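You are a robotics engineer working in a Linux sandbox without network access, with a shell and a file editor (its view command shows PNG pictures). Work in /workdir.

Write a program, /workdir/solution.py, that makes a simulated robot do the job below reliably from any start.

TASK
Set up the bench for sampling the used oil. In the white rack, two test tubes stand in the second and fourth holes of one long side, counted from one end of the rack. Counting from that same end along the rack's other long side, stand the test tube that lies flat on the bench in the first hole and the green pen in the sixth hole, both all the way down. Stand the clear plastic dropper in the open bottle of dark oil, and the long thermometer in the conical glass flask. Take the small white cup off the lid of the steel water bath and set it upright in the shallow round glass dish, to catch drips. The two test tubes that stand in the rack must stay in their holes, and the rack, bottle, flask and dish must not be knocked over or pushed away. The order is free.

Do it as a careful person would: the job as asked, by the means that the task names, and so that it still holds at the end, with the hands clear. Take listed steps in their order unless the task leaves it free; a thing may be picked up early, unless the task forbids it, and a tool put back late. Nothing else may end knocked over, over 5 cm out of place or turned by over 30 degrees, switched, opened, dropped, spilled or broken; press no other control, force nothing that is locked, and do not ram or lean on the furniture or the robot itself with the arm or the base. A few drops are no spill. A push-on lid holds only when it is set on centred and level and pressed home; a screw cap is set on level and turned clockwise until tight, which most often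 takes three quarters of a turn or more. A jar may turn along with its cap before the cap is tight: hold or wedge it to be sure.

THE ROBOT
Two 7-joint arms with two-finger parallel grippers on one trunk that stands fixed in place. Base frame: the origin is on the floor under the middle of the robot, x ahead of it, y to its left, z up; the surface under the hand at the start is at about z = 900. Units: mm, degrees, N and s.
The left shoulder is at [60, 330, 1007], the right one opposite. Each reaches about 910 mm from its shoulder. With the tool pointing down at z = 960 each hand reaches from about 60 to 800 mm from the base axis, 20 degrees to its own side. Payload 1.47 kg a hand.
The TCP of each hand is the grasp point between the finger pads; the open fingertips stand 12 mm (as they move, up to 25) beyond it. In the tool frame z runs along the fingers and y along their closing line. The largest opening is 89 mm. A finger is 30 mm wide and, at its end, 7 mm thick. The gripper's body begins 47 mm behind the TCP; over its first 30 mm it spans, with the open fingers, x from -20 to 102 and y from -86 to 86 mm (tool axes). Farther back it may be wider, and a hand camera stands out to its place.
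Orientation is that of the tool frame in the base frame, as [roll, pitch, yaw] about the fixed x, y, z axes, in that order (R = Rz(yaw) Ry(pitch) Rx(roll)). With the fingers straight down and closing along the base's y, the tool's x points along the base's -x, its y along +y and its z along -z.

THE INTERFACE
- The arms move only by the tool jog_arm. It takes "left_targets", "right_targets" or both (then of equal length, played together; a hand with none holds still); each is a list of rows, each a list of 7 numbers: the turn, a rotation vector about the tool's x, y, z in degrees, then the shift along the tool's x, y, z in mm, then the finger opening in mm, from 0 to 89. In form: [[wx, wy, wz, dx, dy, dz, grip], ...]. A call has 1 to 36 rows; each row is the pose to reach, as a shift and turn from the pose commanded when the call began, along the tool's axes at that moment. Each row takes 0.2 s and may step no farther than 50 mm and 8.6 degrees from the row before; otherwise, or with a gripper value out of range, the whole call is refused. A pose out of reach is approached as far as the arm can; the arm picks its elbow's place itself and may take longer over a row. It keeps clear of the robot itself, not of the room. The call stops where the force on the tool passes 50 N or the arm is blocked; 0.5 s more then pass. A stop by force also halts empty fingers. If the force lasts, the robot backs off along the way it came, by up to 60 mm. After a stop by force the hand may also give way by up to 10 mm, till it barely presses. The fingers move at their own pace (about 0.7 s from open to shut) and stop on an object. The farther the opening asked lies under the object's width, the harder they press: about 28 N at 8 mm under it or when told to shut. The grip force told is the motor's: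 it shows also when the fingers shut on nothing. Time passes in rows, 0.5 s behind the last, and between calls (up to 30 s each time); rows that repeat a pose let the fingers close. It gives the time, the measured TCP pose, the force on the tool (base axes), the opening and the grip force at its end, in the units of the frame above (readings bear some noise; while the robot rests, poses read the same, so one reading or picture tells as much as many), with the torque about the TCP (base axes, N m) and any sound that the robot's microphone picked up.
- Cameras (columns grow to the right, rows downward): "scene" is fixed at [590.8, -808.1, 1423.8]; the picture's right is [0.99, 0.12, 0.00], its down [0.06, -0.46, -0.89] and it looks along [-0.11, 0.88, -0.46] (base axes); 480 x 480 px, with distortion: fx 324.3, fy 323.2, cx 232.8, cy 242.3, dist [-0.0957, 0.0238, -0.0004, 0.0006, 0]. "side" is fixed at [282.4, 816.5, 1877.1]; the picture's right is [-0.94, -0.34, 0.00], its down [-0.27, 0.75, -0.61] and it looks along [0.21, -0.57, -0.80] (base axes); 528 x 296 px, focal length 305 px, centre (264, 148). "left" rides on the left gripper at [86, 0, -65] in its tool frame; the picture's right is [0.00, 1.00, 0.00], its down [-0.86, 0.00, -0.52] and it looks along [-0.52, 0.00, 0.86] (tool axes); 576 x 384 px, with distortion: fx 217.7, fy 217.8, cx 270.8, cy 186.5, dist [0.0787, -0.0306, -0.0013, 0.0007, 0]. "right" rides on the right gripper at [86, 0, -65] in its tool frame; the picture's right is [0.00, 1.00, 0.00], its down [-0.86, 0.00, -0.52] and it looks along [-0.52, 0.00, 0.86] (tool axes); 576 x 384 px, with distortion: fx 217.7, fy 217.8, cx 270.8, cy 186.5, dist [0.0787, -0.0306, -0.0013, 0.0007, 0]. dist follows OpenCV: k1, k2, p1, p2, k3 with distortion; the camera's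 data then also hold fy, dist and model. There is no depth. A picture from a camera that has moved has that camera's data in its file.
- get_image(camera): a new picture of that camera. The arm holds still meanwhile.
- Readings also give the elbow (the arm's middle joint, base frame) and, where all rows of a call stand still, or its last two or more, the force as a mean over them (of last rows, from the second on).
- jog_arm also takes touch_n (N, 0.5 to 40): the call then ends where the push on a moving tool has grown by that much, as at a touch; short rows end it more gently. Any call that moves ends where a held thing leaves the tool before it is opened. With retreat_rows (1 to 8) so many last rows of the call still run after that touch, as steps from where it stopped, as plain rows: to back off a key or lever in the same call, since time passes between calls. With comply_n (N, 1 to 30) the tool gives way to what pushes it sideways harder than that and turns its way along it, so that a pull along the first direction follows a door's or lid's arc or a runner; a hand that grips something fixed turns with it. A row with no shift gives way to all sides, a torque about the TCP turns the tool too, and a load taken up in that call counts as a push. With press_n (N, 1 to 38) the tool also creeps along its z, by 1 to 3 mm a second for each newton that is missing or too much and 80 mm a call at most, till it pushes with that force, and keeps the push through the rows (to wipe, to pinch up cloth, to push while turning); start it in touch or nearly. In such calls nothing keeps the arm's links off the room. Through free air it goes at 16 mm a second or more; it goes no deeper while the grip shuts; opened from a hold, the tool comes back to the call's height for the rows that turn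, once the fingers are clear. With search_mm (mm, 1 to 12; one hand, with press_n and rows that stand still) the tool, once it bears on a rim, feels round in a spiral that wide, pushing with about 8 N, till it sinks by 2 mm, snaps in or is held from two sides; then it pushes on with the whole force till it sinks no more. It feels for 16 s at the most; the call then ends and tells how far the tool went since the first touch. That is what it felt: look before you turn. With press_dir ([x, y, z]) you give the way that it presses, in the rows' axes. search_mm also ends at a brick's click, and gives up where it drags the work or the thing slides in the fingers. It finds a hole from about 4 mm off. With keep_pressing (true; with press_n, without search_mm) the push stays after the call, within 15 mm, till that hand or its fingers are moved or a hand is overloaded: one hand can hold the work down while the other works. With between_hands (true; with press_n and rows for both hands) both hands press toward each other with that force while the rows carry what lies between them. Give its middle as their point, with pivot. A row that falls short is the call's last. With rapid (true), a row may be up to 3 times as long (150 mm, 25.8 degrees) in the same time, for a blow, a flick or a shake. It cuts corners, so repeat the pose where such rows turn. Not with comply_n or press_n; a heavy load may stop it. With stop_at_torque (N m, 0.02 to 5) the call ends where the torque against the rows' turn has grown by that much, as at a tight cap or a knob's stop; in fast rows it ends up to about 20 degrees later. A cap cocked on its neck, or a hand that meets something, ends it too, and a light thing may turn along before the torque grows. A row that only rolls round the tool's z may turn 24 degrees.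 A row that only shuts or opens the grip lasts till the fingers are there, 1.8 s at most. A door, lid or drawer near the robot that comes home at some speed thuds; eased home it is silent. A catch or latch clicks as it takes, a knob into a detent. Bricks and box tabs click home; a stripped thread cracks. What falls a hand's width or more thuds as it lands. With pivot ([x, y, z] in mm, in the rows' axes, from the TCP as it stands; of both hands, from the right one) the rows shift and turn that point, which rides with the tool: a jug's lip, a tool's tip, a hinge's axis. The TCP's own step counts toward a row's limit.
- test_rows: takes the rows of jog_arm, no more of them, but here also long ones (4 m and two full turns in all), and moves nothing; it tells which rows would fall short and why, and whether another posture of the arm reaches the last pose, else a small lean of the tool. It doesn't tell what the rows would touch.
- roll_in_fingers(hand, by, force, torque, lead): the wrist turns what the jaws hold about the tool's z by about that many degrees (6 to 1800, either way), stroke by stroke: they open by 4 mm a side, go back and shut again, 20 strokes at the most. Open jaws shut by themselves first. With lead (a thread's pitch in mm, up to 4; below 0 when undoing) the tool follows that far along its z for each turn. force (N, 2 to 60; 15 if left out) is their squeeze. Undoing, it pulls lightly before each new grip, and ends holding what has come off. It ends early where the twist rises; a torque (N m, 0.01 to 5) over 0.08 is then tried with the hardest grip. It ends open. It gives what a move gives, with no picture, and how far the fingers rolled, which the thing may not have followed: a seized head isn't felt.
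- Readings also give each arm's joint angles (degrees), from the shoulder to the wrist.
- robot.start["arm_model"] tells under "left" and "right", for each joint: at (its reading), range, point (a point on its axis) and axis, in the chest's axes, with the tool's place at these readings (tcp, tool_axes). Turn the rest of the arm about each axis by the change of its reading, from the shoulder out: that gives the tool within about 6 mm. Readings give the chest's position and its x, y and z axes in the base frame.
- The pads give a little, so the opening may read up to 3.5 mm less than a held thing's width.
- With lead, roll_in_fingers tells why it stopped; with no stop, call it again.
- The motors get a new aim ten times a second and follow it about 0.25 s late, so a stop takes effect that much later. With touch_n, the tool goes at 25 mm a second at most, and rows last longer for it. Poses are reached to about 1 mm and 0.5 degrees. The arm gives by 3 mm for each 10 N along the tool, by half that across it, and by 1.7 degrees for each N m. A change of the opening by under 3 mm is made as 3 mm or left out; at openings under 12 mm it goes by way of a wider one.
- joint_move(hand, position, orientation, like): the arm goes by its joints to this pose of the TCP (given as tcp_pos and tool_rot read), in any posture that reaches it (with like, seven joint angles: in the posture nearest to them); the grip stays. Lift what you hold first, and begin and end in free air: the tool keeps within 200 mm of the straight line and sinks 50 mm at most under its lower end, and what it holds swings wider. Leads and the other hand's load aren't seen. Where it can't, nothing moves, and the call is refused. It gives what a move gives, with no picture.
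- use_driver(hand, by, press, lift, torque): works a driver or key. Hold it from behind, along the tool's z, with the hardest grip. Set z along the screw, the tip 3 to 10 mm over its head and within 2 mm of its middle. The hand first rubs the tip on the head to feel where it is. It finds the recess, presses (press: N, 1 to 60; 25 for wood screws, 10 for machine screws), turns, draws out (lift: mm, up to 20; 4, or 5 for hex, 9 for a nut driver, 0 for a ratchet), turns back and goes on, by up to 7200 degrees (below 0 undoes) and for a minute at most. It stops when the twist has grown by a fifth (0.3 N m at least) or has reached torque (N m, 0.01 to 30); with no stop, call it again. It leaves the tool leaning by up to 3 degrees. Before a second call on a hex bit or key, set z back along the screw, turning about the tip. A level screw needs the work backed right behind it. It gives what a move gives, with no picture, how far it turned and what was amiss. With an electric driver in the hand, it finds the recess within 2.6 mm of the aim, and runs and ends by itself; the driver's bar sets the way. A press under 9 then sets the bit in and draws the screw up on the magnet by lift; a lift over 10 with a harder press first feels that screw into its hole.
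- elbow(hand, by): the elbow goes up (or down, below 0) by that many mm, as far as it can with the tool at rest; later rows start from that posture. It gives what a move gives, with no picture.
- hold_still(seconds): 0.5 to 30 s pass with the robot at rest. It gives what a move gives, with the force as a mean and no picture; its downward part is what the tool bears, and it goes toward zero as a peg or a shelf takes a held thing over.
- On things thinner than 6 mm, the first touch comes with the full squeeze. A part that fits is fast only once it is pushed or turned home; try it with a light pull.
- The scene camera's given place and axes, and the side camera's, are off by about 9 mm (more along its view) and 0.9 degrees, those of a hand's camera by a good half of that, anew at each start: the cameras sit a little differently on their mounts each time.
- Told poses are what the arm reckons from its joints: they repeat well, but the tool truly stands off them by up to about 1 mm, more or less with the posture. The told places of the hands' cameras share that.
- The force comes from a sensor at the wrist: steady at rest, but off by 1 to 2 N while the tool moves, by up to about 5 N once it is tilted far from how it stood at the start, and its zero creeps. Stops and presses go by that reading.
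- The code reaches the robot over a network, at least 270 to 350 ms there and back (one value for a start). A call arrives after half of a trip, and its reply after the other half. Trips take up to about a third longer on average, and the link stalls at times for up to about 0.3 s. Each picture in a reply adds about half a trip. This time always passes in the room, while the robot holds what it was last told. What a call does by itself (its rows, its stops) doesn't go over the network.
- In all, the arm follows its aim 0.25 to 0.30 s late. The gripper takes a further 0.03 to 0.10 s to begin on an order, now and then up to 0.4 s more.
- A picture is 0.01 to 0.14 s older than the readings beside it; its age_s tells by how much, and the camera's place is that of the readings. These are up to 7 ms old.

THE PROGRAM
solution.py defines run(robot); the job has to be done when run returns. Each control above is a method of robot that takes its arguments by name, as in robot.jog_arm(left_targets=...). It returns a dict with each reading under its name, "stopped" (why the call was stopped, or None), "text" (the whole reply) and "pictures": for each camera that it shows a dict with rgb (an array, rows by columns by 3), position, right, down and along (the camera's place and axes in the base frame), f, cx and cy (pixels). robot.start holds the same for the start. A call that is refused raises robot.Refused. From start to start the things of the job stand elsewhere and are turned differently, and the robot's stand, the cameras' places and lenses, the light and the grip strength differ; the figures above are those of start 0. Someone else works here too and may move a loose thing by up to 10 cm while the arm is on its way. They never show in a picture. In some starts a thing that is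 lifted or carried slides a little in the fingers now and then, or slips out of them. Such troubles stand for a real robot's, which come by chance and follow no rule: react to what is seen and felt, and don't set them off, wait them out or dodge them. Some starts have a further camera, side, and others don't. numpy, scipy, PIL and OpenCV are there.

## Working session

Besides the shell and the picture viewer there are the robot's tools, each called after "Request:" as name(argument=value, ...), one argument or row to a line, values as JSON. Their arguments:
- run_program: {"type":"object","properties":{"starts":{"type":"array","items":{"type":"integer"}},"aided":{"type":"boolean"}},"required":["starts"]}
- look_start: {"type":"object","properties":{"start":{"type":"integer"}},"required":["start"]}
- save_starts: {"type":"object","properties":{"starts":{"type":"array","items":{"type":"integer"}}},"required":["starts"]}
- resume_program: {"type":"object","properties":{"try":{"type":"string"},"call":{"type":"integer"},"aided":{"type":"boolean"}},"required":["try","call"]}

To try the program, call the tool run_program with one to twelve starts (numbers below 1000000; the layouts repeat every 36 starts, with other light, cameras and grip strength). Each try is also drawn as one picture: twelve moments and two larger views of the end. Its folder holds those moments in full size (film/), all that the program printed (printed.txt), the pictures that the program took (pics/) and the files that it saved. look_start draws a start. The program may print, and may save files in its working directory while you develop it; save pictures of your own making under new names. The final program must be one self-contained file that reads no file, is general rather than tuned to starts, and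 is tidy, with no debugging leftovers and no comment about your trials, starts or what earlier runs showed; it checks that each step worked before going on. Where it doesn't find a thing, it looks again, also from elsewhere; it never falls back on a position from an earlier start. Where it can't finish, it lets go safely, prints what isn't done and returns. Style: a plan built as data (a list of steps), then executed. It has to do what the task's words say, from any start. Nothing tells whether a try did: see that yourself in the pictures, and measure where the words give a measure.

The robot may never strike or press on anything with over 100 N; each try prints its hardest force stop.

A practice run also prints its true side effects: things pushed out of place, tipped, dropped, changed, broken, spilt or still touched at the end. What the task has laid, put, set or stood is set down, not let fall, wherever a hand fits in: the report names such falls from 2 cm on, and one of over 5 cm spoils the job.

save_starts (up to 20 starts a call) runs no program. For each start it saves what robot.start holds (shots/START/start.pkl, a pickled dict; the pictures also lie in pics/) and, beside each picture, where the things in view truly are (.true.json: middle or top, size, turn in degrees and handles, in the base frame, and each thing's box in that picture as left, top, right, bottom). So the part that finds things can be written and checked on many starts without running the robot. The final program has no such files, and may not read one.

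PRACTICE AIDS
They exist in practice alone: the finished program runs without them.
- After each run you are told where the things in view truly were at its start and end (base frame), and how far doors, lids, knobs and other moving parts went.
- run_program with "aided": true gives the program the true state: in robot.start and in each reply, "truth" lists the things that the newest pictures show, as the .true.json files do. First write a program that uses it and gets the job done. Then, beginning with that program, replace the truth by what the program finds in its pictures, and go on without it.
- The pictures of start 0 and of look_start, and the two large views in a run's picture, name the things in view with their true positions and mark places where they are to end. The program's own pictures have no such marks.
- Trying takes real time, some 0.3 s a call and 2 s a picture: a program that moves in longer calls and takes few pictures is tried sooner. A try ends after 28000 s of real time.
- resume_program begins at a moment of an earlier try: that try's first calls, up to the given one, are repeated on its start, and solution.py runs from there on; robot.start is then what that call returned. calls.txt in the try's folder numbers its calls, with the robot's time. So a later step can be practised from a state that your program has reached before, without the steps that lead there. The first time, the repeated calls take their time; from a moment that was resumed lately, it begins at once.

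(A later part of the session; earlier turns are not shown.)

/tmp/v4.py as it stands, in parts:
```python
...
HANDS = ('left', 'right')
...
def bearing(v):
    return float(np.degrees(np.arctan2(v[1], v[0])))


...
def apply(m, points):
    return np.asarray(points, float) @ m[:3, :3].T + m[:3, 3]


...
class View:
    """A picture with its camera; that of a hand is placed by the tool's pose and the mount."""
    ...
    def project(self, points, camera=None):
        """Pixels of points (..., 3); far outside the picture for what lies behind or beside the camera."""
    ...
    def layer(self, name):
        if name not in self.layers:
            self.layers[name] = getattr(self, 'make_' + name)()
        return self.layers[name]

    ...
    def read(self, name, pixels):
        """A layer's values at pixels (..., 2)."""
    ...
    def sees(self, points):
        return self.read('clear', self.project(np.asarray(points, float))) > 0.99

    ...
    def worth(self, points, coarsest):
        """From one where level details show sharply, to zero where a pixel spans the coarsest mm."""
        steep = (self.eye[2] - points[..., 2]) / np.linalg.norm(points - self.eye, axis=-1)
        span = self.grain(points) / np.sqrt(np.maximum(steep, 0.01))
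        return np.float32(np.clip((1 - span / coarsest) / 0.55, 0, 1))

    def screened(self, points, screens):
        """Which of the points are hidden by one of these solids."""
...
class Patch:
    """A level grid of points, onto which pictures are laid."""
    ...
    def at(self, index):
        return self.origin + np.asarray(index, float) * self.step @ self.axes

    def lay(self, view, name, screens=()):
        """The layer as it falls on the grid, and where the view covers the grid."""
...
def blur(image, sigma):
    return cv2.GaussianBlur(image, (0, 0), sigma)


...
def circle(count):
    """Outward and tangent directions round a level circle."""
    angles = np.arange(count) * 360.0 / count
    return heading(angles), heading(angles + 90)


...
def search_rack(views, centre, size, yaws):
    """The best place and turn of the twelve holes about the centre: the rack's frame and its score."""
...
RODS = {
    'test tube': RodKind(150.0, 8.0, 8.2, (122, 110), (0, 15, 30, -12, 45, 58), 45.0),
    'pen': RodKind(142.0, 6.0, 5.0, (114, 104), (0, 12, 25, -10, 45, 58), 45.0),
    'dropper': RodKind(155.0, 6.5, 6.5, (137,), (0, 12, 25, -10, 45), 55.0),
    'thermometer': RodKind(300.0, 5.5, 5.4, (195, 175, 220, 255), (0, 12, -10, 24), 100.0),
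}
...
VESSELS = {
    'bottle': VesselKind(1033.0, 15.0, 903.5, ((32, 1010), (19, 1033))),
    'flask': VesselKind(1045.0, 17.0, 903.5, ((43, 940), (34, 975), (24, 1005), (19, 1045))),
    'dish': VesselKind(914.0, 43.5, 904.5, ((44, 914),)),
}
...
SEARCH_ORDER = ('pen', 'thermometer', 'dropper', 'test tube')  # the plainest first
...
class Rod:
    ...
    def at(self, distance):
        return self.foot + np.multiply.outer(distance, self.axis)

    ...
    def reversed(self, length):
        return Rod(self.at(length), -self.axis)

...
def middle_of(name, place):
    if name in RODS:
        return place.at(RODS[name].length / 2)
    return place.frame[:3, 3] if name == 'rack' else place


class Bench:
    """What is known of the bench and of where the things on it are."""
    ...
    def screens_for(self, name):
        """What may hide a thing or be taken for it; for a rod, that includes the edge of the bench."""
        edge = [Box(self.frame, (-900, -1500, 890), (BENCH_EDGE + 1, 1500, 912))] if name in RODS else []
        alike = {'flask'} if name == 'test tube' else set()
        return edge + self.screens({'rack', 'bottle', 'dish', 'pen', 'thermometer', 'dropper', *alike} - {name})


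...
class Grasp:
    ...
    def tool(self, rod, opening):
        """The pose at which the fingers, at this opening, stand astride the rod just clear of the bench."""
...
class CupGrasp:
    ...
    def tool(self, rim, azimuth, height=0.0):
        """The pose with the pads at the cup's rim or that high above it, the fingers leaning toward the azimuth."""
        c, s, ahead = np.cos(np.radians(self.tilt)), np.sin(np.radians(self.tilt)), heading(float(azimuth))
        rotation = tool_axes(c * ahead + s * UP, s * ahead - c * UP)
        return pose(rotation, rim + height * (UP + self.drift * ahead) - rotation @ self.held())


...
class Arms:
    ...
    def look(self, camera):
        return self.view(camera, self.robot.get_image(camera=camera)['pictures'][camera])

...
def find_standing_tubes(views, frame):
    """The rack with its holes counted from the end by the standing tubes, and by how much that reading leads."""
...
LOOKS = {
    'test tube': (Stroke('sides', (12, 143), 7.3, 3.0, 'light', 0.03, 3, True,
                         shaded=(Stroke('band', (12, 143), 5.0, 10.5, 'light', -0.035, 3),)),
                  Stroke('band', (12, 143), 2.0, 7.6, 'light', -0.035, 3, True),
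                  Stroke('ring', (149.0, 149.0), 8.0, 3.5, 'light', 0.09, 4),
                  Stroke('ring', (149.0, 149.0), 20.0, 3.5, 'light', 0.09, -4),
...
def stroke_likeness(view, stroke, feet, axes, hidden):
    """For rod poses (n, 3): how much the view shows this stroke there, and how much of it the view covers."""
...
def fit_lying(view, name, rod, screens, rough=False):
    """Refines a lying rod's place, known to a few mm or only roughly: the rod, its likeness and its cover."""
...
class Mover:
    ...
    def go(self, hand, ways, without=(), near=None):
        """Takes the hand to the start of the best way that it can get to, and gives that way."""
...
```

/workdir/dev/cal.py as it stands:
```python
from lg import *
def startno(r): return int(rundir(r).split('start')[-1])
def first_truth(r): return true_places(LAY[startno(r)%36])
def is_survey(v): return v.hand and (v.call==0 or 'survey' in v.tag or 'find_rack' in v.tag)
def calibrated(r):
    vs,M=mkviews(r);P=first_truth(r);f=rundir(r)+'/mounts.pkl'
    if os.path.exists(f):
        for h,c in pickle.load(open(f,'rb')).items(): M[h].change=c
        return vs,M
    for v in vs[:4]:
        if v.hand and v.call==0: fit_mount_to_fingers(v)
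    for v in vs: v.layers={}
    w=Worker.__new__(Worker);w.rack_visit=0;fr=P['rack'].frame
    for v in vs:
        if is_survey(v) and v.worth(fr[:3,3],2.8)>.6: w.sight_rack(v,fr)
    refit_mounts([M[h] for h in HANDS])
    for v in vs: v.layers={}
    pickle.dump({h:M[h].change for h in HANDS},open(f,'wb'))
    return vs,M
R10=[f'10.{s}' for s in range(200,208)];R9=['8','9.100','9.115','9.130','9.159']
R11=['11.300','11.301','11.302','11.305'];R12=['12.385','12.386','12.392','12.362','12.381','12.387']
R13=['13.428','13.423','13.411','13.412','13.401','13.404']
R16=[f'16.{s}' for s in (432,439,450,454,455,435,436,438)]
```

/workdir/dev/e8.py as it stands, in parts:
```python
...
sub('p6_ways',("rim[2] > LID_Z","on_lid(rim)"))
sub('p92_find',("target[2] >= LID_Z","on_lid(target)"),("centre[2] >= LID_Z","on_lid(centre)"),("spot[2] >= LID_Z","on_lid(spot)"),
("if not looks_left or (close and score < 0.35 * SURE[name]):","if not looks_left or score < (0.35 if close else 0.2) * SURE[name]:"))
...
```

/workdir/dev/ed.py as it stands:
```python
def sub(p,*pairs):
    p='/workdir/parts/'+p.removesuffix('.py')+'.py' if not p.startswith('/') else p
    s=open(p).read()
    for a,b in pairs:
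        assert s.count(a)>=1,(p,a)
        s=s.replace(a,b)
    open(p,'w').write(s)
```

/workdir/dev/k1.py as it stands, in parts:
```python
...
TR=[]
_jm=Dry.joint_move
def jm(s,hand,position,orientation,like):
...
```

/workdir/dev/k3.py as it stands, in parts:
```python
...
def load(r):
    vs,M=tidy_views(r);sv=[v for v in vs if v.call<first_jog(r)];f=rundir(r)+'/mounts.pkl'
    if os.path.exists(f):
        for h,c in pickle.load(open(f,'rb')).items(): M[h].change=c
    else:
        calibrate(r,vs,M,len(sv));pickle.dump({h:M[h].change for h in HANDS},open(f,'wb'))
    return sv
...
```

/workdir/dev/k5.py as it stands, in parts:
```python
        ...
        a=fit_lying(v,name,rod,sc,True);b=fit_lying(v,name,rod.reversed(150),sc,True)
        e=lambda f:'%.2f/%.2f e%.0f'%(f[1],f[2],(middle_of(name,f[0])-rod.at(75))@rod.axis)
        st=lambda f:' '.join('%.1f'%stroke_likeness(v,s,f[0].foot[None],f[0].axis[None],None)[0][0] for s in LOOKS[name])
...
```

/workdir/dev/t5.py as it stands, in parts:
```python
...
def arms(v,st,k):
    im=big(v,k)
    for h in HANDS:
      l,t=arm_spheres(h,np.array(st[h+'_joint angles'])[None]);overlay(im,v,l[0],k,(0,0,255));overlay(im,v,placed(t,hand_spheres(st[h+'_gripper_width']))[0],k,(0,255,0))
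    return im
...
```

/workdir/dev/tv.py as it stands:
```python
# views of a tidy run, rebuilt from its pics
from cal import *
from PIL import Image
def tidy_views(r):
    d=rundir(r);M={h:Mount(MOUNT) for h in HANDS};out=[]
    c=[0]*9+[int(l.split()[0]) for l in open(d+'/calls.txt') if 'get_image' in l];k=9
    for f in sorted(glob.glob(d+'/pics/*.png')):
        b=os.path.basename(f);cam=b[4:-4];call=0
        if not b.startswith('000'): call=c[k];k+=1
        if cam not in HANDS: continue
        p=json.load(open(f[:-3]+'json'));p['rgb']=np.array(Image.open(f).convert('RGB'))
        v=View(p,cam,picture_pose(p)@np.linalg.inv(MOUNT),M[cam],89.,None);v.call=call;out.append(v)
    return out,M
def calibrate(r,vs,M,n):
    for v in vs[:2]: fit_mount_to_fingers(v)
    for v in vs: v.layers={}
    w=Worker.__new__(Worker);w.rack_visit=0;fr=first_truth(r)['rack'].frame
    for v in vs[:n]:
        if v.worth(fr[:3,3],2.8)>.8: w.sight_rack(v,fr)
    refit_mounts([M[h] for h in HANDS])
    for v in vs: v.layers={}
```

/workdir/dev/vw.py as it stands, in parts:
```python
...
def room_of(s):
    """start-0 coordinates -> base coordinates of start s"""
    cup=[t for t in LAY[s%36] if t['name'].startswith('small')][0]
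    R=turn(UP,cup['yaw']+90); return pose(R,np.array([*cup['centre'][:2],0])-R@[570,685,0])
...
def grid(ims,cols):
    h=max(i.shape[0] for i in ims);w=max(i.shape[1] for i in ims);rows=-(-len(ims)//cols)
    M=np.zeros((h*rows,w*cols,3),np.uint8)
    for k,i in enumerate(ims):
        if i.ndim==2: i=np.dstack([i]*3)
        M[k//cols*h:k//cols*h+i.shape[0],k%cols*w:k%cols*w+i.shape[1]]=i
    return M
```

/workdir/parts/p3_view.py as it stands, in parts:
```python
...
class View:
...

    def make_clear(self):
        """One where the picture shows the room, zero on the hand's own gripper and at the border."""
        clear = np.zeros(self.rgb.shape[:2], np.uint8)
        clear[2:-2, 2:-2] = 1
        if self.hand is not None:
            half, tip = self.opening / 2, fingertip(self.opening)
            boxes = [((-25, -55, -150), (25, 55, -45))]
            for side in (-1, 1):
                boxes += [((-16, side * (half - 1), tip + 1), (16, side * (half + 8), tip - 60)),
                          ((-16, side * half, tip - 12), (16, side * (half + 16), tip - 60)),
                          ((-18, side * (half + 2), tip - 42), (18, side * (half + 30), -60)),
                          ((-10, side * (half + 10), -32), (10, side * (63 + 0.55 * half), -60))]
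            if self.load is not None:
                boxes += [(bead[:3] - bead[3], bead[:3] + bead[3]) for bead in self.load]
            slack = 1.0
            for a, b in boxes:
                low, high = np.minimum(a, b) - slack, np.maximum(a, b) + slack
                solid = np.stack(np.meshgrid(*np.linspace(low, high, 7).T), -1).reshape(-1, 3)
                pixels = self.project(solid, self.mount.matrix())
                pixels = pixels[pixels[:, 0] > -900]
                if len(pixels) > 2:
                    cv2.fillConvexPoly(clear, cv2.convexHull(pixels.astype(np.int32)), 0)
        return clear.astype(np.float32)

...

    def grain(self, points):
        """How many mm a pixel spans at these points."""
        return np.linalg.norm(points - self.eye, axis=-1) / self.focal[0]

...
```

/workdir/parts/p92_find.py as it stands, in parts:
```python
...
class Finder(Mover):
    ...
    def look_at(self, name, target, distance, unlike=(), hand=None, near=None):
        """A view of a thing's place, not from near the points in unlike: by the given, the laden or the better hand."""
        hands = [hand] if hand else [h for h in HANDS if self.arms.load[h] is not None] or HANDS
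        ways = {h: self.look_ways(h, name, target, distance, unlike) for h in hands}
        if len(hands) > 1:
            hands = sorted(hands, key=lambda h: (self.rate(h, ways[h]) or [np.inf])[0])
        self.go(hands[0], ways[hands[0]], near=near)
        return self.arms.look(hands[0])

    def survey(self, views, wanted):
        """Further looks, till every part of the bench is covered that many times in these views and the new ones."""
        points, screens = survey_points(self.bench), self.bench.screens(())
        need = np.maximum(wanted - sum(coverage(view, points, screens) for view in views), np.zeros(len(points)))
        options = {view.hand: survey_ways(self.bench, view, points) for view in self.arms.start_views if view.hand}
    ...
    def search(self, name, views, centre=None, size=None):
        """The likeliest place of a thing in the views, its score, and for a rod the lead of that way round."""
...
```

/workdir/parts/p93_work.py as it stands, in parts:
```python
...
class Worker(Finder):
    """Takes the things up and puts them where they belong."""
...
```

```bash
cd /workdir/dev; cat > k8.py <<'E'
from tv import *
r=sys.argv[1];name=sys.argv[2];vs,M=tidy_views(r);calibrate(r,vs,M,18);T=first_truth(r);L=RODS[name].length
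B=Bench(room_of(startno(r)));B.places.update({k:T[k] for k in T if k not in(name,'cup')});w=Worker.__new__(Worker);w.bench=B
rod=T[name];sc=B.screens_for(name);ims=[]
print([(v.call,v.hand[0]) for v in vs])
for v in vs:
    pts=rod.at(np.linspace(0,L,9));wo=v.worth(pts,4.).mean()*(v.sees(pts)&~v.screened(pts,sc)).mean()**2
    if wo>.5 and len(ims)<18:
        a=fit_lying(v,name,rod,sc,True);b=fit_lying(v,name,rod.reversed(L),sc,True)
        e=lambda f:'%.2f/%.2f e%.0f'%(f[1],f[2],(middle_of(name,f[0])-rod.at(L/2))@rod.axis)
        st=lambda f:' '.join('%.1f'%stroke_likeness(v,s,f[0].foot[None],f[0].axis[None],None)[0][0] for s in LOOKS[name])
        print(v.call,v.hand[0],'w%.2f'%wo,'true',e(a),'[',st(a),'] rev',e(b))
        P=Patch(rod.at(L/2),(220,50),.42,bearing(rod.axis));g=P.lay(v,'colour')[0].swapaxes(0,1)[...,::-1];m=np.median(g,(0,1))
        im=np.ascontiguousarray(np.uint8(np.clip(128+(g-m)*700,0,255)));cv2.putText(im,'%d %s %.0f'%(v.call,v.hand[0],np.exp(m[1])-12),(3,14),0,.5,(0,0,255),1);ims.append(im)
cv2.imwrite('a.png',grid(ims,3))
E
python k8.py 30.547 dropper
```

```text
[(0, 'l'), (0, 'r'), (13, 'l'), (17, 'l'), (23, 'l'), (25, 'l'), (34, 'r'), (37, 'r'), (40, 'r'), (44, 'r'), (47, 'r'), (51, 'r'), (55, 'r'), (68, 'l'), (72, 'l'), (83, 'r'), (87, 'r'), (94, 'l'), (98, 'l'), (102, 'l'), (105, 'l'), (114, 'l'), (122, 'r'), (125, 'r'), (132, 'r'), (137, 'r'), (143, 'r'), (152, 'r'), (157, 'r'), (163, 'r'), (165, 'r'), (174, 'r'), (182, 'r'), (193, 'r'), (199, 'r'), (203, 'r'), (206, 'r'), (213, 'r'), (215, 'r'), (232, 'r'), (234, 'r'), (244, 'r'), (249, 'r'), (258, 'r'), (261, 'r'), (266, 'r'), (269, 'r'), (274, 'r'), (280, 'r'), (290, 'l'), (292, 'l'), (299, 'l'), (308, 'r'), (311, 'r'), (316, 'r'), (319, 'r'), (322, 'r'), (327, 'r'), (331, 'r'), (334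, 'r'), (337, 'r'), (340, 'r'), (347, 'l'), (350, 'l'), (352, 'l'), (362, 'l'), (366, 'l'), (372, 'l'), (376, 'l'), (387, 'r'), (389, 'r'), (398, 'r'), (403, 'r'), (415, 'r'), (424, 'l'), (426, 'l'), (433, 'l'), (442, 'r'), (446, 'r'), (449, 'r'), (452, 'r'), (454, 'r'), (460, 'r'), (463, 'r'), (468, 'r'), (471, 'r'), (477, 'r')]
0 l w0.56 true 0.82/1.00 e-3 [ 0.8 0.7 0.9 0.9 0.8 -0.2 -0.1 ] rev 0.33/1.00 e-25
0 r w0.52 true 0.03/1.00 e-5 [ 0.1 0.0 0.0 -0.0 -0.0 -0.0 0.0 ] rev 0.03/1.00 e17
37 r w0.94 true 0.05/1.00 e47 [ 0.1 -0.0 0.0 -0.0 -0.0 -0.0 -0.2 ] rev 0.04/1.00 e-1
40 r w0.90 true 0.01/0.98 e-5 [ 0.0 0.0 0.0 0.0 0.0 0.0 -0.1 ] rev 0.01/0.64 e-29
51 r w0.73 true 0.02/1.00 e-0 [ 0.0 0.0 -0.0 0.0 0.1 -0.0 -0.1 ] rev 0.03/1.00 e63
87 r w1.00 true 0.06/0.84 e73 [ 0.1 0.1 -0.0 -0.0 -0.0 -0.0 0.0 ] rev 0.06/1.00 e30
94 l w0.54 true 0.89/1.00 e2 [ 0.8 1.0 1.0 0.9 0.9 -0.1 -0.1 ] rev 0.35/1.00 e-18
98 l w0.92 true 0.87/1.00 e0 [ 0.7 1.0 1.0 1.0 0.9 -0.1 -0.1 ] rev 0.35/1.00 e-29
137 r w1.00 true 0.02/1.00 e-10 [ 0.0 0.0 0.0 0.0 -0.1 -0.0 -0.0 ] rev 0.01/1.00 e0
143 r w1.00 true 0.06/1.00 e5 [ 0.1 -0.0 0.0 0.0 0.0 0.0 0.0 ] rev 0.06/1.00 e19
152 r w1.00 true 0.66/1.00 e-5 [ 0.5 0.7 0.9 0.8 0.6 -0.0 -0.1 ] rev 0.41/1.00 e3
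203 r w0.60 true 0.05/0.76 e-5 [ 0.1 -0.1 -0.2 0.2 0.0 0.1 0.0 ] rev 0.05/1.00 e-30
213 r w1.00 true 0.08/0.30 e89 [ 0.1 0.2 0.0 0.0 0.0 -0.0 0.0 ] rev 0.10/0.73 e63
215 r w0.60 true 0.18/0.39 e41 [ 0.2 0.4 0.1 0.0 0.0 0.0 0.0 ] rev 0.20/0.77 e22
266 r w1.00 true 0.05/1.00 e-23 [ 0.1 0.1 -0.0 -0.0 0.0 -0.0 -0.1 ] rev 0.03/1.00 e0
269 r w1.00 true 0.21/1.00 e30 [ 0.4 0.1 0.1 0.2 0.0 0.1 -0.1 ] rev 0.30/1.00 e5
274 r w1.00 true 0.03/1.00 e-23 [ 0.1 0.0 -0.0 0.0 -0.0 0.0 -0.0 ] rev 0.02/1.00 e-6
280 r w1.00 true 0.08/1.00 e11 [ 0.2 0.0 -0.0 -0.0 -0.0 -0.1 0.0 ] rev 0.08/1.00 e25
```

View /workdir/dev/a.png

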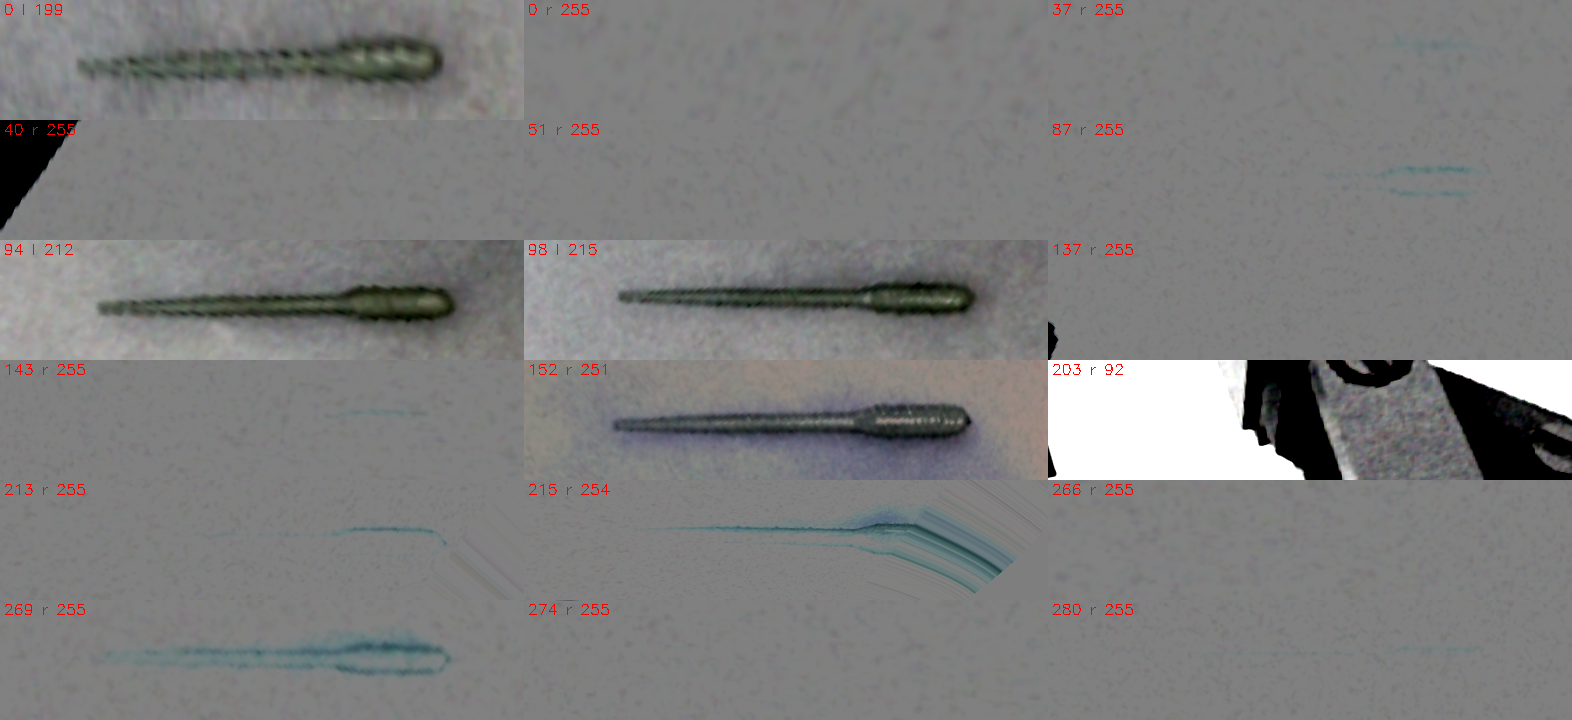

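```bash
cd /workdir/dev; python - <<'E'
from tv import *
vs,M=tidy_views('30.547');ims=[]
for v in vs:
    if v.call in(37,40,87,98,137,152,213,269,280) :
        im=np.ascontiguousarray(v.rgb[...,::-1]);cv2.putText(im,f'{v.call}{v.hand[0]}',(3,14),0,.5,(0,0,255),1);ims.append(cv2.resize(im,None,fx=.8,fy=.8,interpolation=cv2.INTER_AREA))
cv2.imwrite('a.png',grid(ims,3))
out=[]
for d in sorted(glob.glob('/workdir/runs/02[0-9]_start*')+glob.glob('/workdir/runs/030_start*')):
    row=[]
    for h in HANDS:
        f=[(cv2.blur(cv2.imread(p).min(2),(5,5))>=251).mean() for p in sorted(glob.glob(d+f'/pics/*{h}.png'))[:12]]
        row+=[np.mean(f) if f else 0,np.max(f) if f else 0]
    out.append((max(row[0],row[2]),d[-12:],np.round(row,2)))
out.sort(key=lambda o:-o[0]);print(len(out))
for o in out[:16]: print(o[1],o[2])
E
```

```text
90
030_start547 [0.   0.03 0.44 0.6 ]
029_start538 [0.   0.04 0.14 0.37]
029_start541 [0.   0.04 0.07 0.2 ]
024_start498 [0.   0.01 0.06 0.23]
022_start484 [0.06 0.2  0.   0.  ]
022_start491 [0.   0.01 0.06 0.21]
027_start522 [0.05 0.12 0.   0.01]
025_start510 [0.   0.01 0.05 0.17]
025_start531 [0.05 0.17 0.   0.  ]
020_start470 [0.04 0.12 0.   0.  ]
021_start481 [0.   0.04 0.04 0.13]
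030_start553 [0.02 0.09 0.04 0.21]
023_start498 [0.   0.02 0.03 0.16]
020_start458 [0.03 0.12 0.   0.  ]
029_start537 [0.03 0.08 0.   0.  ]
023_start505 [0.02 0.07 0.   0.  ]
```

View /workdir/dev/a.png

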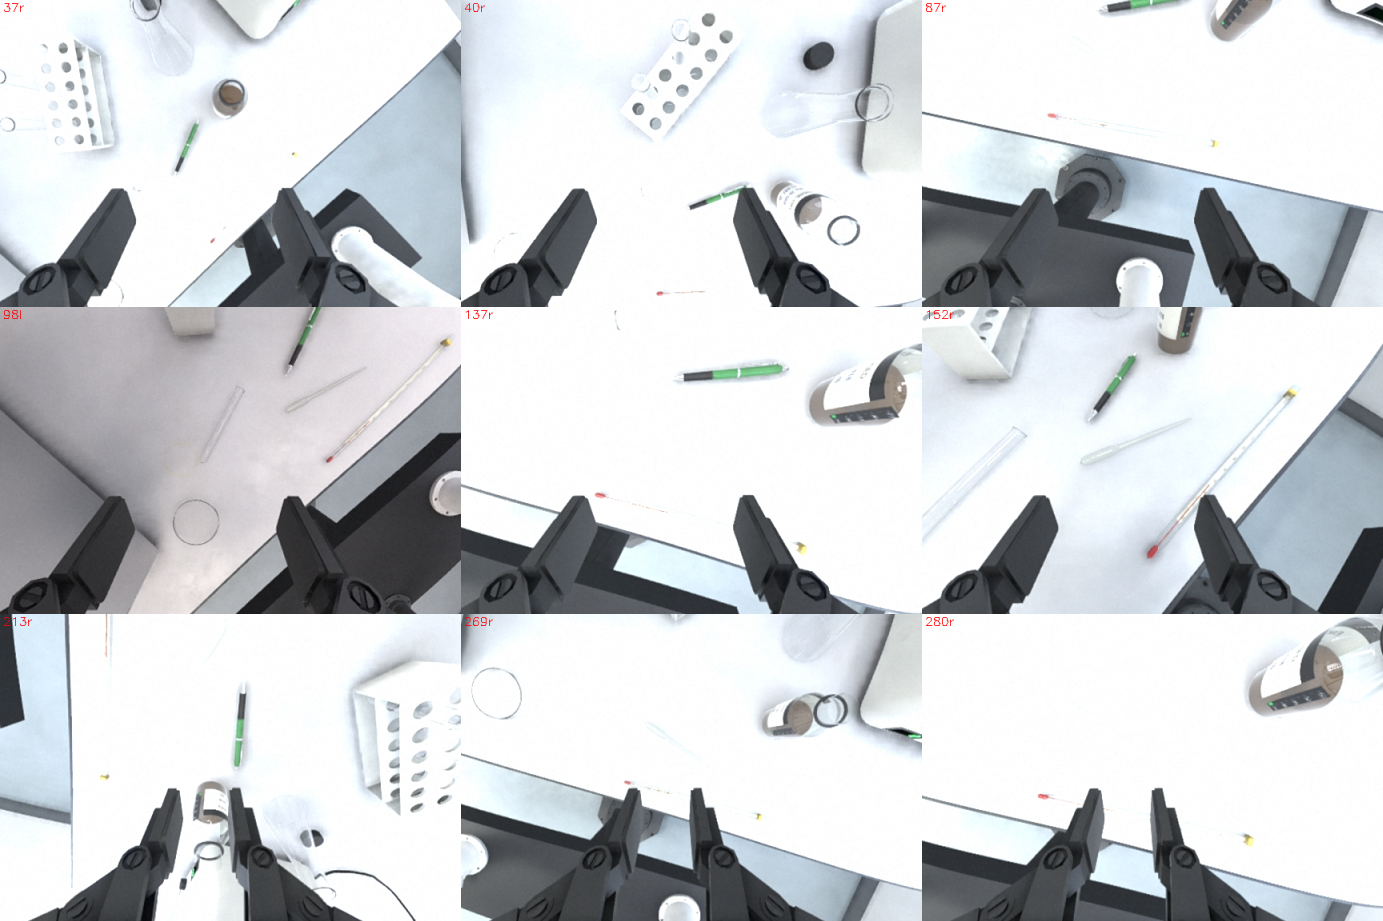

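```bash
cd /workdir/dev; awk '$1>=225' ../runs/030_start543/calls.txt | cut -d' ' -f1,2,4 | sed 's/joint_move/j/; s/get_image/IMG/; s/jog_arm/JOG/' | tr '\n' '|'; python - <<'E'
from tv import *
vs,M=tidy_views('30.543');ims=[]
for v in vs:
    if v.call>=232:
        print(v.call,v.hand[0],v.tool[:3,3].round(),end='; ')
        im=np.ascontiguousarray(v.rgb[...,::-1]);cv2.putText(im,f'{v.call}{v.hand[0]}',(3,20),0,.7,(0,0,255),2);ims.append(cv2.resize(im,None,fx=.62,fy=.62,interpolation=cv2.INTER_AREA))
cv2.imwrite('a.png',grid(ims[:20],4))
E
```

```text
225 474.9 j|226 476.6 j|227 478.2 j|228 478.7 IMG|229 483.8 JOG|230 485.8 j|231 488.2 j|232 489.9 j|233 492.2 j|234 494.5 j|235 496.1 j|236 497.5 j|237 499.4 j|238 501.2 j|239 503.1 j|240 505.0 j|241 506.7 j|242 507.1 IMG|243 509.7 JOG|244 510.1 IMG|245 511.7 JOG|246 513.6 JOG|247 515.6 JOG|248 518.2 JOG|249 521.1 j|250 523.0 j|251 524.9 j|252 526.7 j|253 528.5 j|254 530.5 hold_still|255 532.4 JOG|256 534.0 j|257 535.5 j|258 537.2 j|259 537.7 IMG|260 539.9 j|261 541.7 j|262 543.4 j|263 544.6 j|264 545.0 IMG|265 548.6 j|266 550.4 j|267 551.9 j|268 552.2 IMG|269 561.7 j|270 563.3 j|271 564.9 j|272 566.6 j|273 567.1 IMG|274 569.2 j|275 571.0 j|276 572.6 j|277 574.0 j|278 574.4 IMG|279 578.1 j|280 579.6 j|281 580.0 IMG|282 589.3 j|283 591.8 j|284 593.3 j|285 594.8 j|286 596.4 j|287 596.9 IMG|288 604.3 j|289 604.7 IMG|290 612.0 j|291 612.5 IMG|292 620.4 j|293 622.7 j|294 624.4 j|295 626.0 j|296 628.5 j|297 630.1 j|298 630.5 IMG|299 633.3 j|300 634.9 j|301 636.5 j|302 637.9 j|303 638.3 IMG|304 642.0 j|305 643.8 j|306 644.2 IMG|307 654.1 j|308 656.7 j|309 658.5 j|310 658.9 IMG|311 661.8 j|312 663.6 j|313 664.0 IMG|314 668.0 j|315 669.5 j|316 670.0 IMG|317 679.3 j|318 681.8 j|319 683.6 j|320 684.0 IMG|321 686.2 j|322 688.0 j|323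 688.4 IMG|324 692.9 j|325 694.4 j|326 694.9 IMG|327 704.5 j|328 706.2 j|329 707.8 j|242 r [ 380. -289. 1093.]; 244 r [ 379. -290.  959.]; 259 r [ 657. -401. 1156.]; 264 r [ 670. -313. 1095.]; 268 r [ 508. -321. 1132.]; 273 r [ 839. -441. 1139.]; 278 r [ 816. -347. 1109.]; 281 r [ 562. -283. 1133.]; 287 l [ 479.  471. 1365.]; 289 l [ 479.  471. 1365.]; 291 l [ 478.  472. 1365.]; 298 r [ 840. -442. 1140.]; 303 r [ 818. -349. 1110.]; 306 r [ 562. -283. 1133.]; 310 r [ 838. -440. 1140.]; 313 r [ 815. -347. 1109.]; 316 r [ 562. -283. 1133.]; 320 r [ 841. -441. 1139.]; 323 r [ 818. -347. 1109.]; 326 r [ 562. -283. 1131.]; 
```

View /workdir/dev/a.png

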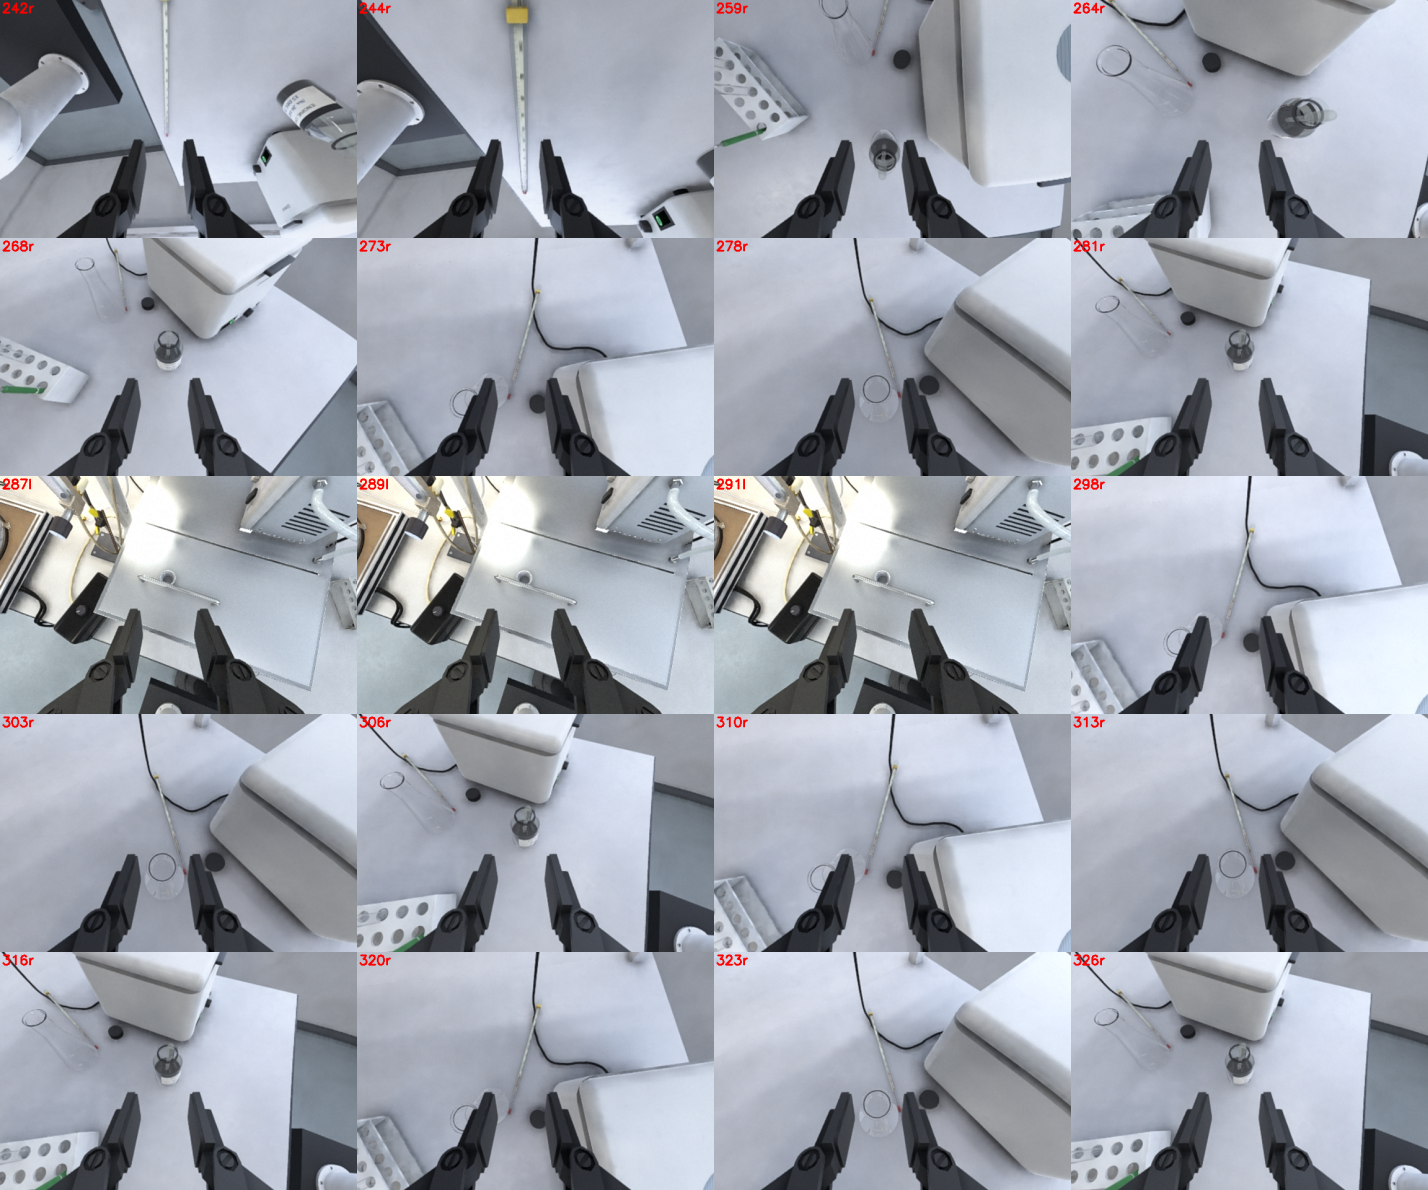

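```bash
cd /workdir/dev; grep -n "'clear'\|\.sees(" ../parts/*.py | cut -c1-170; cat ../parts/p4_calib.py | sed -n 1,122p
```

```text
../parts/p3_view.py:117:        border = cv2.BORDER_CONSTANT if name == 'clear' else cv2.BORDER_REPLICATE
../parts/p3_view.py:122:        return self.read('clear', self.project(np.asarray(points, float))) > 0.99
../parts/p3_view.py:161:        cover = view.read('clear', pixels) > 0.99
../parts/p3_view.py:226:        self.seen = view.read('clear', self.pixels) > 0.99
../parts/p6_ways.py:241:    return view.worth(points, 3.0) * view.sees(points) * ~view.screened(points, screens)
../parts/p81_bench.py:26:    return (contrast * view.read('clear', dark) * view.read('clear', bright)).mean(1) * (not hidden)
../parts/p81_bench.py:35:    return (np.abs(across) - np.abs(lengthwise)) / (np.linalg.norm(slope, axis=-1) + 0.015) * view.read('clear', pixels)
../parts/p83_rods.py:78:    seen = (view.read('clear', pixels) > 0.99).all(0) & (True if hidden is None else ~hidden(points))
../parts/p83_rods.py:132:    worths = [view.worth(points, 4.0).mean() * (view.sees(points) & ~view.screened(points, screens)).mean() ** 2
../parts/p91_move.py:11:                view.layers.pop('clear', None)
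# ---------------------------------------------------------------- the rack, and the hand cameras' true places

RACK_SIZE = (192.0, 68.0)
HOLE_LEVEL = 973.5  # the middle of the top plate
HOLE_RADIUS = 9.5
HOLES = np.array([[30.0 * (k - 2.5), side * 16.0, 0.0] for side in (-1, 1) for k in range(6)])


def finger_outline():
    """Points on the outline of the open fingers, with tangents and outward directions (tool frame)."""
    inner, outer, tip = 44.35, 51.0, 12.2
    edges = (((14.3, inner + 1.5, tip), (14.3, outer - 1.5, tip), (0, 0, 1), 4),
             ((12, inner, tip), (-12, inner, tip), (0, -1, 0.5), 12),
             ((-15, inner, tip - 5), (-15, inner, tip - 36), (0, -1, 0), 14),
             ((15, outer, tip - 3), (15, outer, tip - 20), (0, 1, 0), 10))
    rows = [(p * flip, unit(np.subtract(b, a)) * flip, np.array(out) * flip)
            for flip in (np.array([1, 1, 1]), np.array([1, -1, 1])) for a, b, out, n in edges
            for p in np.linspace(a, b, n)]
    return [np.array(column) for column in zip(*rows)]


def fit_mount_to_fingers(view):
    """Finds the camera's shift on its mount from how the open fingers show in a picture."""
    points, tangents, outward = finger_outline()
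    mount, best = view.mount, np.zeros(3)
    for span, step, pixels in (((14, 14, 28), 2.0, 3.0), ((3, 3, 5), 0.7, 1.5)):
        shifts = np.stack(np.meshgrid(*[np.arange(-s, s + 0.1, step) for s in span]), -1).reshape(-1, 3) + best
        camera = mount.matrix(np.zeros(6))
        normal = Trace(view, points, tangents, outward, 2, 'edge', camera).normal
        at = view.project(points - (shifts @ camera[:3, :3].T)[:, None], camera)
        bright, dark = view.read('light', at + pixels * normal), view.read('light', at - pixels * normal)
        best = shifts[np.clip(bright - dark, -0.3, 0.7).mean(1).argmax()]
    mount.change = np.r_[best, 0, 0, 0]
    mount.fingers = Trace(view, points, tangents, outward, 3, 'edge', mount.matrix())
    refit_mounts([mount])


def refit_mounts(mounts):
    """Fits the mounts to the fingers' outlines and to all sightings of the rack's holes.

    Gives the rack's frame for each run of sightings."""
    outline = finger_outline()[0]
    runs = {}
    for mount in mounts:
        for run, frame, _, _, _ in mount.sightings:
            runs.setdefault(run, frame)

    def frames(x):
        moves = x[7 * len(mounts):].reshape(-1, 3)
        return {run: frame @ pose(turn(UP, m[2]), [m[0], m[1], 0]) for (run, frame), m in zip(runs.items(), moves)}

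    def hole_misses(x):
        racks = frames(x)
        return [((view.project(apply(racks[run], HOLES), view.tool @ mount.matrix(x[7 * k:7 * k + 6])) - pixels)
                 * good[:, None]).ravel()
                for k, mount in enumerate(mounts) for run, _, view, pixels, good in mount.sightings]

    def misses(x):
        out = hole_misses(x)
        for k, mount in enumerate(mounts):
            change, spread = x[7 * k:7 * k + 6], x[7 * k + 6]
            weight = 0.4 * np.clip(mount.fingers.strength / 8, 0, 1)
            out += [(mount.fingers.misses(outline, mount.matrix(change)) + spread) * weight,
                    change / [30, 30, 30, 1, 1, 1] * (0.5 if mount.sightings else 3.0), [spread * 0.3]]
        return np.concatenate(out)

    start = np.concatenate([np.r_[mount.change, 0] for mount in mounts] + [np.zeros(3 * len(runs))])
    x = least_squares(misses, start, loss='soft_l1', f_scale=0.4, diff_step=None, x_scale='jac').x
    for k, mount in enumerate(mounts):
        mount.change = x[7 * k:7 * k + 6]
    return frames(x)


def hole_map(patch, view):
    """How much each place of the patch looks like a hole in a bright plate, and how much the view counts there."""
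    light, cover = patch.lay(view, 'light')
    di, dj = slopes(blur(light, 0.8 / patch.step))
    size = np.hypot(di, dj) + 0.012 * patch.step
    n = int(HOLE_RADIUS / patch.step) + 3
    i, j = np.indices((2 * n + 1, 2 * n + 1)) - n
    r = np.maximum(np.hypot(i, j), 1e-6)
    ring = np.exp(-0.5 * ((r * patch.step - HOLE_RADIUS + 0.5) / 1.3) ** 2)
    ring /= ring.sum()
    score = correlate(di / size * cover, ring * i / r) + correlate(dj / size * cover, ring * j / r)
    worth = view.worth(patch.points, 2.8)
    return score * worth, correlate(cover, ring) * worth


def search_rack(views, centre, size, yaws):
    """The best place and turn of the twelve holes about the centre: the rack's frame and its score."""
    patch = Patch(np.r_[centre[:2], HOLE_LEVEL], size + 240, 1.5 if size < 400 else 2.5)
    maps = [hole_map(patch, view) for view in views]
    holes = sum(m[0] for m in maps) / (sum(m[1] for m in maps) + 0.15)
    beyond = np.array([[end * 105.0, side * 16.0, 0] for end in (-1, 1) for side in (-1, 1)])
    best = (-1.0, None)
    for yaw in yaws:
        total = sum(weight * patch.ahead(holes, turn(UP, yaw) @ point)
                    for points, weight in ((HOLES, 1.0), (beyond, -0.5)) for point in points)
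        place, score = patch.highest(total / 12, 120)
        best = max(best, (score, pose(turn(UP, yaw), place)), key=lambda b: b[0])
    return best[1], best[0]


def sight_holes(view, frame):
    """Pixels of the holes' middles in a view, given the rack's frame to a few mm, and which are sure."""
    outward, tangents = circle(28)
    middles = apply(frame, HOLES)
    good = np.zeros(12, bool)
    for k, middle in enumerate(middles):
        for reach in (4.0, 2.0):
            pixels = max(1.5, reach / view.grain(middle))
            trace = Trace(view, middle + HOLE_RADIUS * outward, tangents, outward, pixels, 'edge', layer='light')
            found = onto_level(view.rays(trace.pixels), view.camera, HOLE_LEVEL) - middle
            off = np.linalg.norm(found, axis=1) - HOLE_RADIUS
            weight = np.clip(trace.strength / 0.008, 0, 1) * trace.seen
            design, fit = np.c_[outward[:, :2], np.ones(28)], np.zeros(3)
            for _ in range(6):
                w = weight / (1 + ((off - design @ fit) / 0.7) ** 2)
                fit = np.linalg.solve(design.T @ (w[:, None] * design) + np.diag([0.05, 0.05, 1]), design.T @ (w * off))
            middle += [fit[0], fit[1], 0]
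        good[k] = w.sum() > 14 and trace.seen.mean() > 0.9
    return view.project(middles), good
```

```bash
cd /workdir/dev; python - <<'E'
from ed import sub
sub('p3_view',
('''    def make_clear(self):
        """One where the picture shows the room, zero on the hand's own gripper and at the border."""
        clear = np.zeros(self.rgb.shape[:2], np.uint8)
        clear[2:-2, 2:-2] = 1
''','''    def make_burnt(self):
        """One where the picture is burnt out to white, with nothing dark close by."""
        dimmest = cv2.blur(self.rgb.min(2), (3, 3))
        return np.float32((cv2.medianBlur(dimmest, 21) > 251) & (cv2.erode(dimmest, np.ones((19, 19))) > 215))

    def make_clear(self):
        """One where the picture shows the room; zero on the hand's own gripper, in burnt-out parts and at the border."""
        clear = np.zeros(self.rgb.shape[:2], np.uint8)
        clear[2:-2, 2:-2] = 1 - self.layer('burnt')[2:-2, 2:-2]
'''),
('''    def grain(self, points):
''','''    def is_dazzled(self, point):
        return self.read('burnt', self.project(point + 30 * circle(8)[0])).mean() > 0.4

    def grain(self, points):
'''))
sub('p92_find',
('''        self.go(hands[0], ways[hands[0]], near=near)
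        return self.arms.look(hands[0])
''','''        self.go(hands[0], ways[hands[0]], near=near)
        view = self.arms.look(hands[0])
        if len(hands) > 1 and view.is_dazzled(target):
            with suppress(Setback):
                return self.look_at(name, target, distance, unlike, hands[1])
        return view
'''))
E
cat > k9.py <<'E'
# whole search on the survey views, with and without the burnt mask
from k3 import *
mb=View.make_burnt
for r in eval(sys.argv[1]):
    sv=load(r);T=first_truth(r)
    for mode in('off','on'):
        View.make_burnt=mb if mode=='on' else (lambda s:np.zeros(s.rgb.shape[:2],np.float32))
        for v in sv: v.layers={}
        B=Bench(room_of(startno(r)));B.places['rack']=T['rack'];w=Worker.__new__(Worker);w.bench=B
        f,s=search_rack(sv,apply(B.frame,[650,0,0]),900,np.arange(0.,180.,3.));out=f'{r} {mode:3} rack {s:.2f} st {find_standing_tubes(sv,T["rack"].frame)[1]:.2f}'
        for name in(*VESSELS,*SEARCH_ORDER):
            p,s,l=w.search(name,sv);B.places[name]=T[name]
            e=np.linalg.norm((middle_of(name,p)-middle_of(name,T[name]))[:2]);rev=name in RODS and p.axis@T[name].axis<0
            out+=f' |{name[:3]} {s:.2f}'+(f'/{l:.2f}' if name in RODS else '')+f' e{e:.0f}'+'R'*bool(rev)
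        print(out,flush=True)
E
export OMP_NUM_THREADS=1; (timeout 570 python k9.py "['30.547','29.541','22.484','25.510','30.553']" > o1.txt 2>&1 & timeout 570 python k9.py "['29.538','22.491','27.522','25.531','23.498']" > o2.txt 2>&1; wait); cat o1.txt o2.txt
```

```text
30.547 off rack 0.64 st 0.88 |bot 0.45 e2 |fla 0.28 e2 |dis 0.57 e2 |pen 0.82/0.28 e2 |the 0.23/0.12 e4 |dro 0.29/0.11 e1 |tes 0.39/0.09 e1
30.547 on  rack 0.64 st 0.89 |bot 0.45 e2 |fla 0.28 e2 |dis 0.58 e2 |pen 0.82/0.23 e1 |the 0.74/0.41 e4 |dro 0.74/0.38 e1 |tes 0.73/0.16 e1
29.541 off rack 0.73 st 0.74 |bot 0.58 e1 |fla 0.39 e1 |dis 0.56 e1 |pen 0.74/0.21 e3 |the 0.75/0.29 e3 |dro 0.71/0.20 e3 |tes 0.50/0.16 e0
29.541 on  rack 0.73 st 0.74 |bot 0.58 e1 |fla 0.39 e1 |dis 0.56 e1 |pen 0.74/0.21 e3 |the 0.75/0.29 e3 |dro 0.73/0.18 e3 |tes 0.50/0.16 e0
22.484 off rack 0.65 st 0.79 |bot 0.48 e2 |fla 0.24 e1 |dis 0.52 e2 |pen 0.79/0.29 e2 |the 0.67/0.18 e2 |dro 0.75/0.39 e2 |tes 0.49/0.05 e3
22.484 on  rack 0.65 st 0.79 |bot 0.48 e2 |fla 0.24 e1 |dis 0.52 e2 |pen 0.79/0.29 e2 |the 0.67/0.18 e2 |dro 0.76/0.41 e2 |tes 0.49/0.05 e3
25.510 off rack 0.70 st 0.92 |bot 0.49 e1 |fla 0.38 e1 |dis 0.50 e1 |pen 0.77/0.25 e5 |the 0.76/0.33 e3 |dro 0.69/0.36 e3 |tes 0.71/0.18 e4
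29.538 off rack 0.67 st 0.73 |bot 0.39 e0 |fla 0.42 e1 |dis 0.58 e2 |pen 0.75/0.28 e3 |the 0.79/0.35 e3 |dro 0.56/0.21 e2 |tes 0.56/0.15 e1
29.538 on  rack 0.67 st 0.73 |bot 0.39 e0 |fla 0.42 e1 |dis 0.59 e2 |pen 0.75/0.28 e3 |the 0.79/0.35 e3 |dro 0.56/0.21 e2 |tes 0.61/0.15 e1
22.491 off rack 0.68 st 0.85 |bot 0.57 e1 |fla 0.53 e2 |dis 0.59 e1 |pen 0.71/0.23 e1 |the 0.76/0.35 e1 |dro 0.70/0.36 e2 |tes 0.47/0.18 e1
22.491 on  rack 0.68 st 0.85 |bot 0.57 e1 |fla 0.54 e1 |dis 0.59 e1 |pen 0.71/0.23 e1 |the 0.76/0.35 e1 |dro 0.70/0.36 e2 |tes 0.47/0.18 e1
27.522 off rack 0.68 st 0.79 |bot 0.28 e1 |fla 0.38 e1 |dis 0.56 e1 |pen 0.75/0.26 e1 |the 0.76/0.32 e3 |dro 0.76/0.45 e3 |tes 0.53/0.10 e16
27.522 on  rack 0.68 st 0.79 |bot 0.28 e1 |fla 0.38 e1 |dis 0.56 e1 |pen 0.75/0.23 e1 |the 0.76/0.32 e3 |dro 0.77/0.45 e3 |tes 0.51/0.09 e16
25.531 off rack 0.70 st 0.98 |bot 0.43 e1 |fla 0.35 e0 |dis 0.48 e1 |pen 0.71/0.25 e2 |the 0.71/0.21 e1 |dro 0.59/0.26 e2 |tes 0.52/0.11 e1
25.531 on  rack 0.70 st 0.98 |bot 0.43 e1 |fla 0.35 e0 |dis 0.48 e1 |pen 0.71/0.25 e2 |the 0.71/0.21 e1 |dro 0.59/0.26 e2 |tes 0.52/0.11 e1
```

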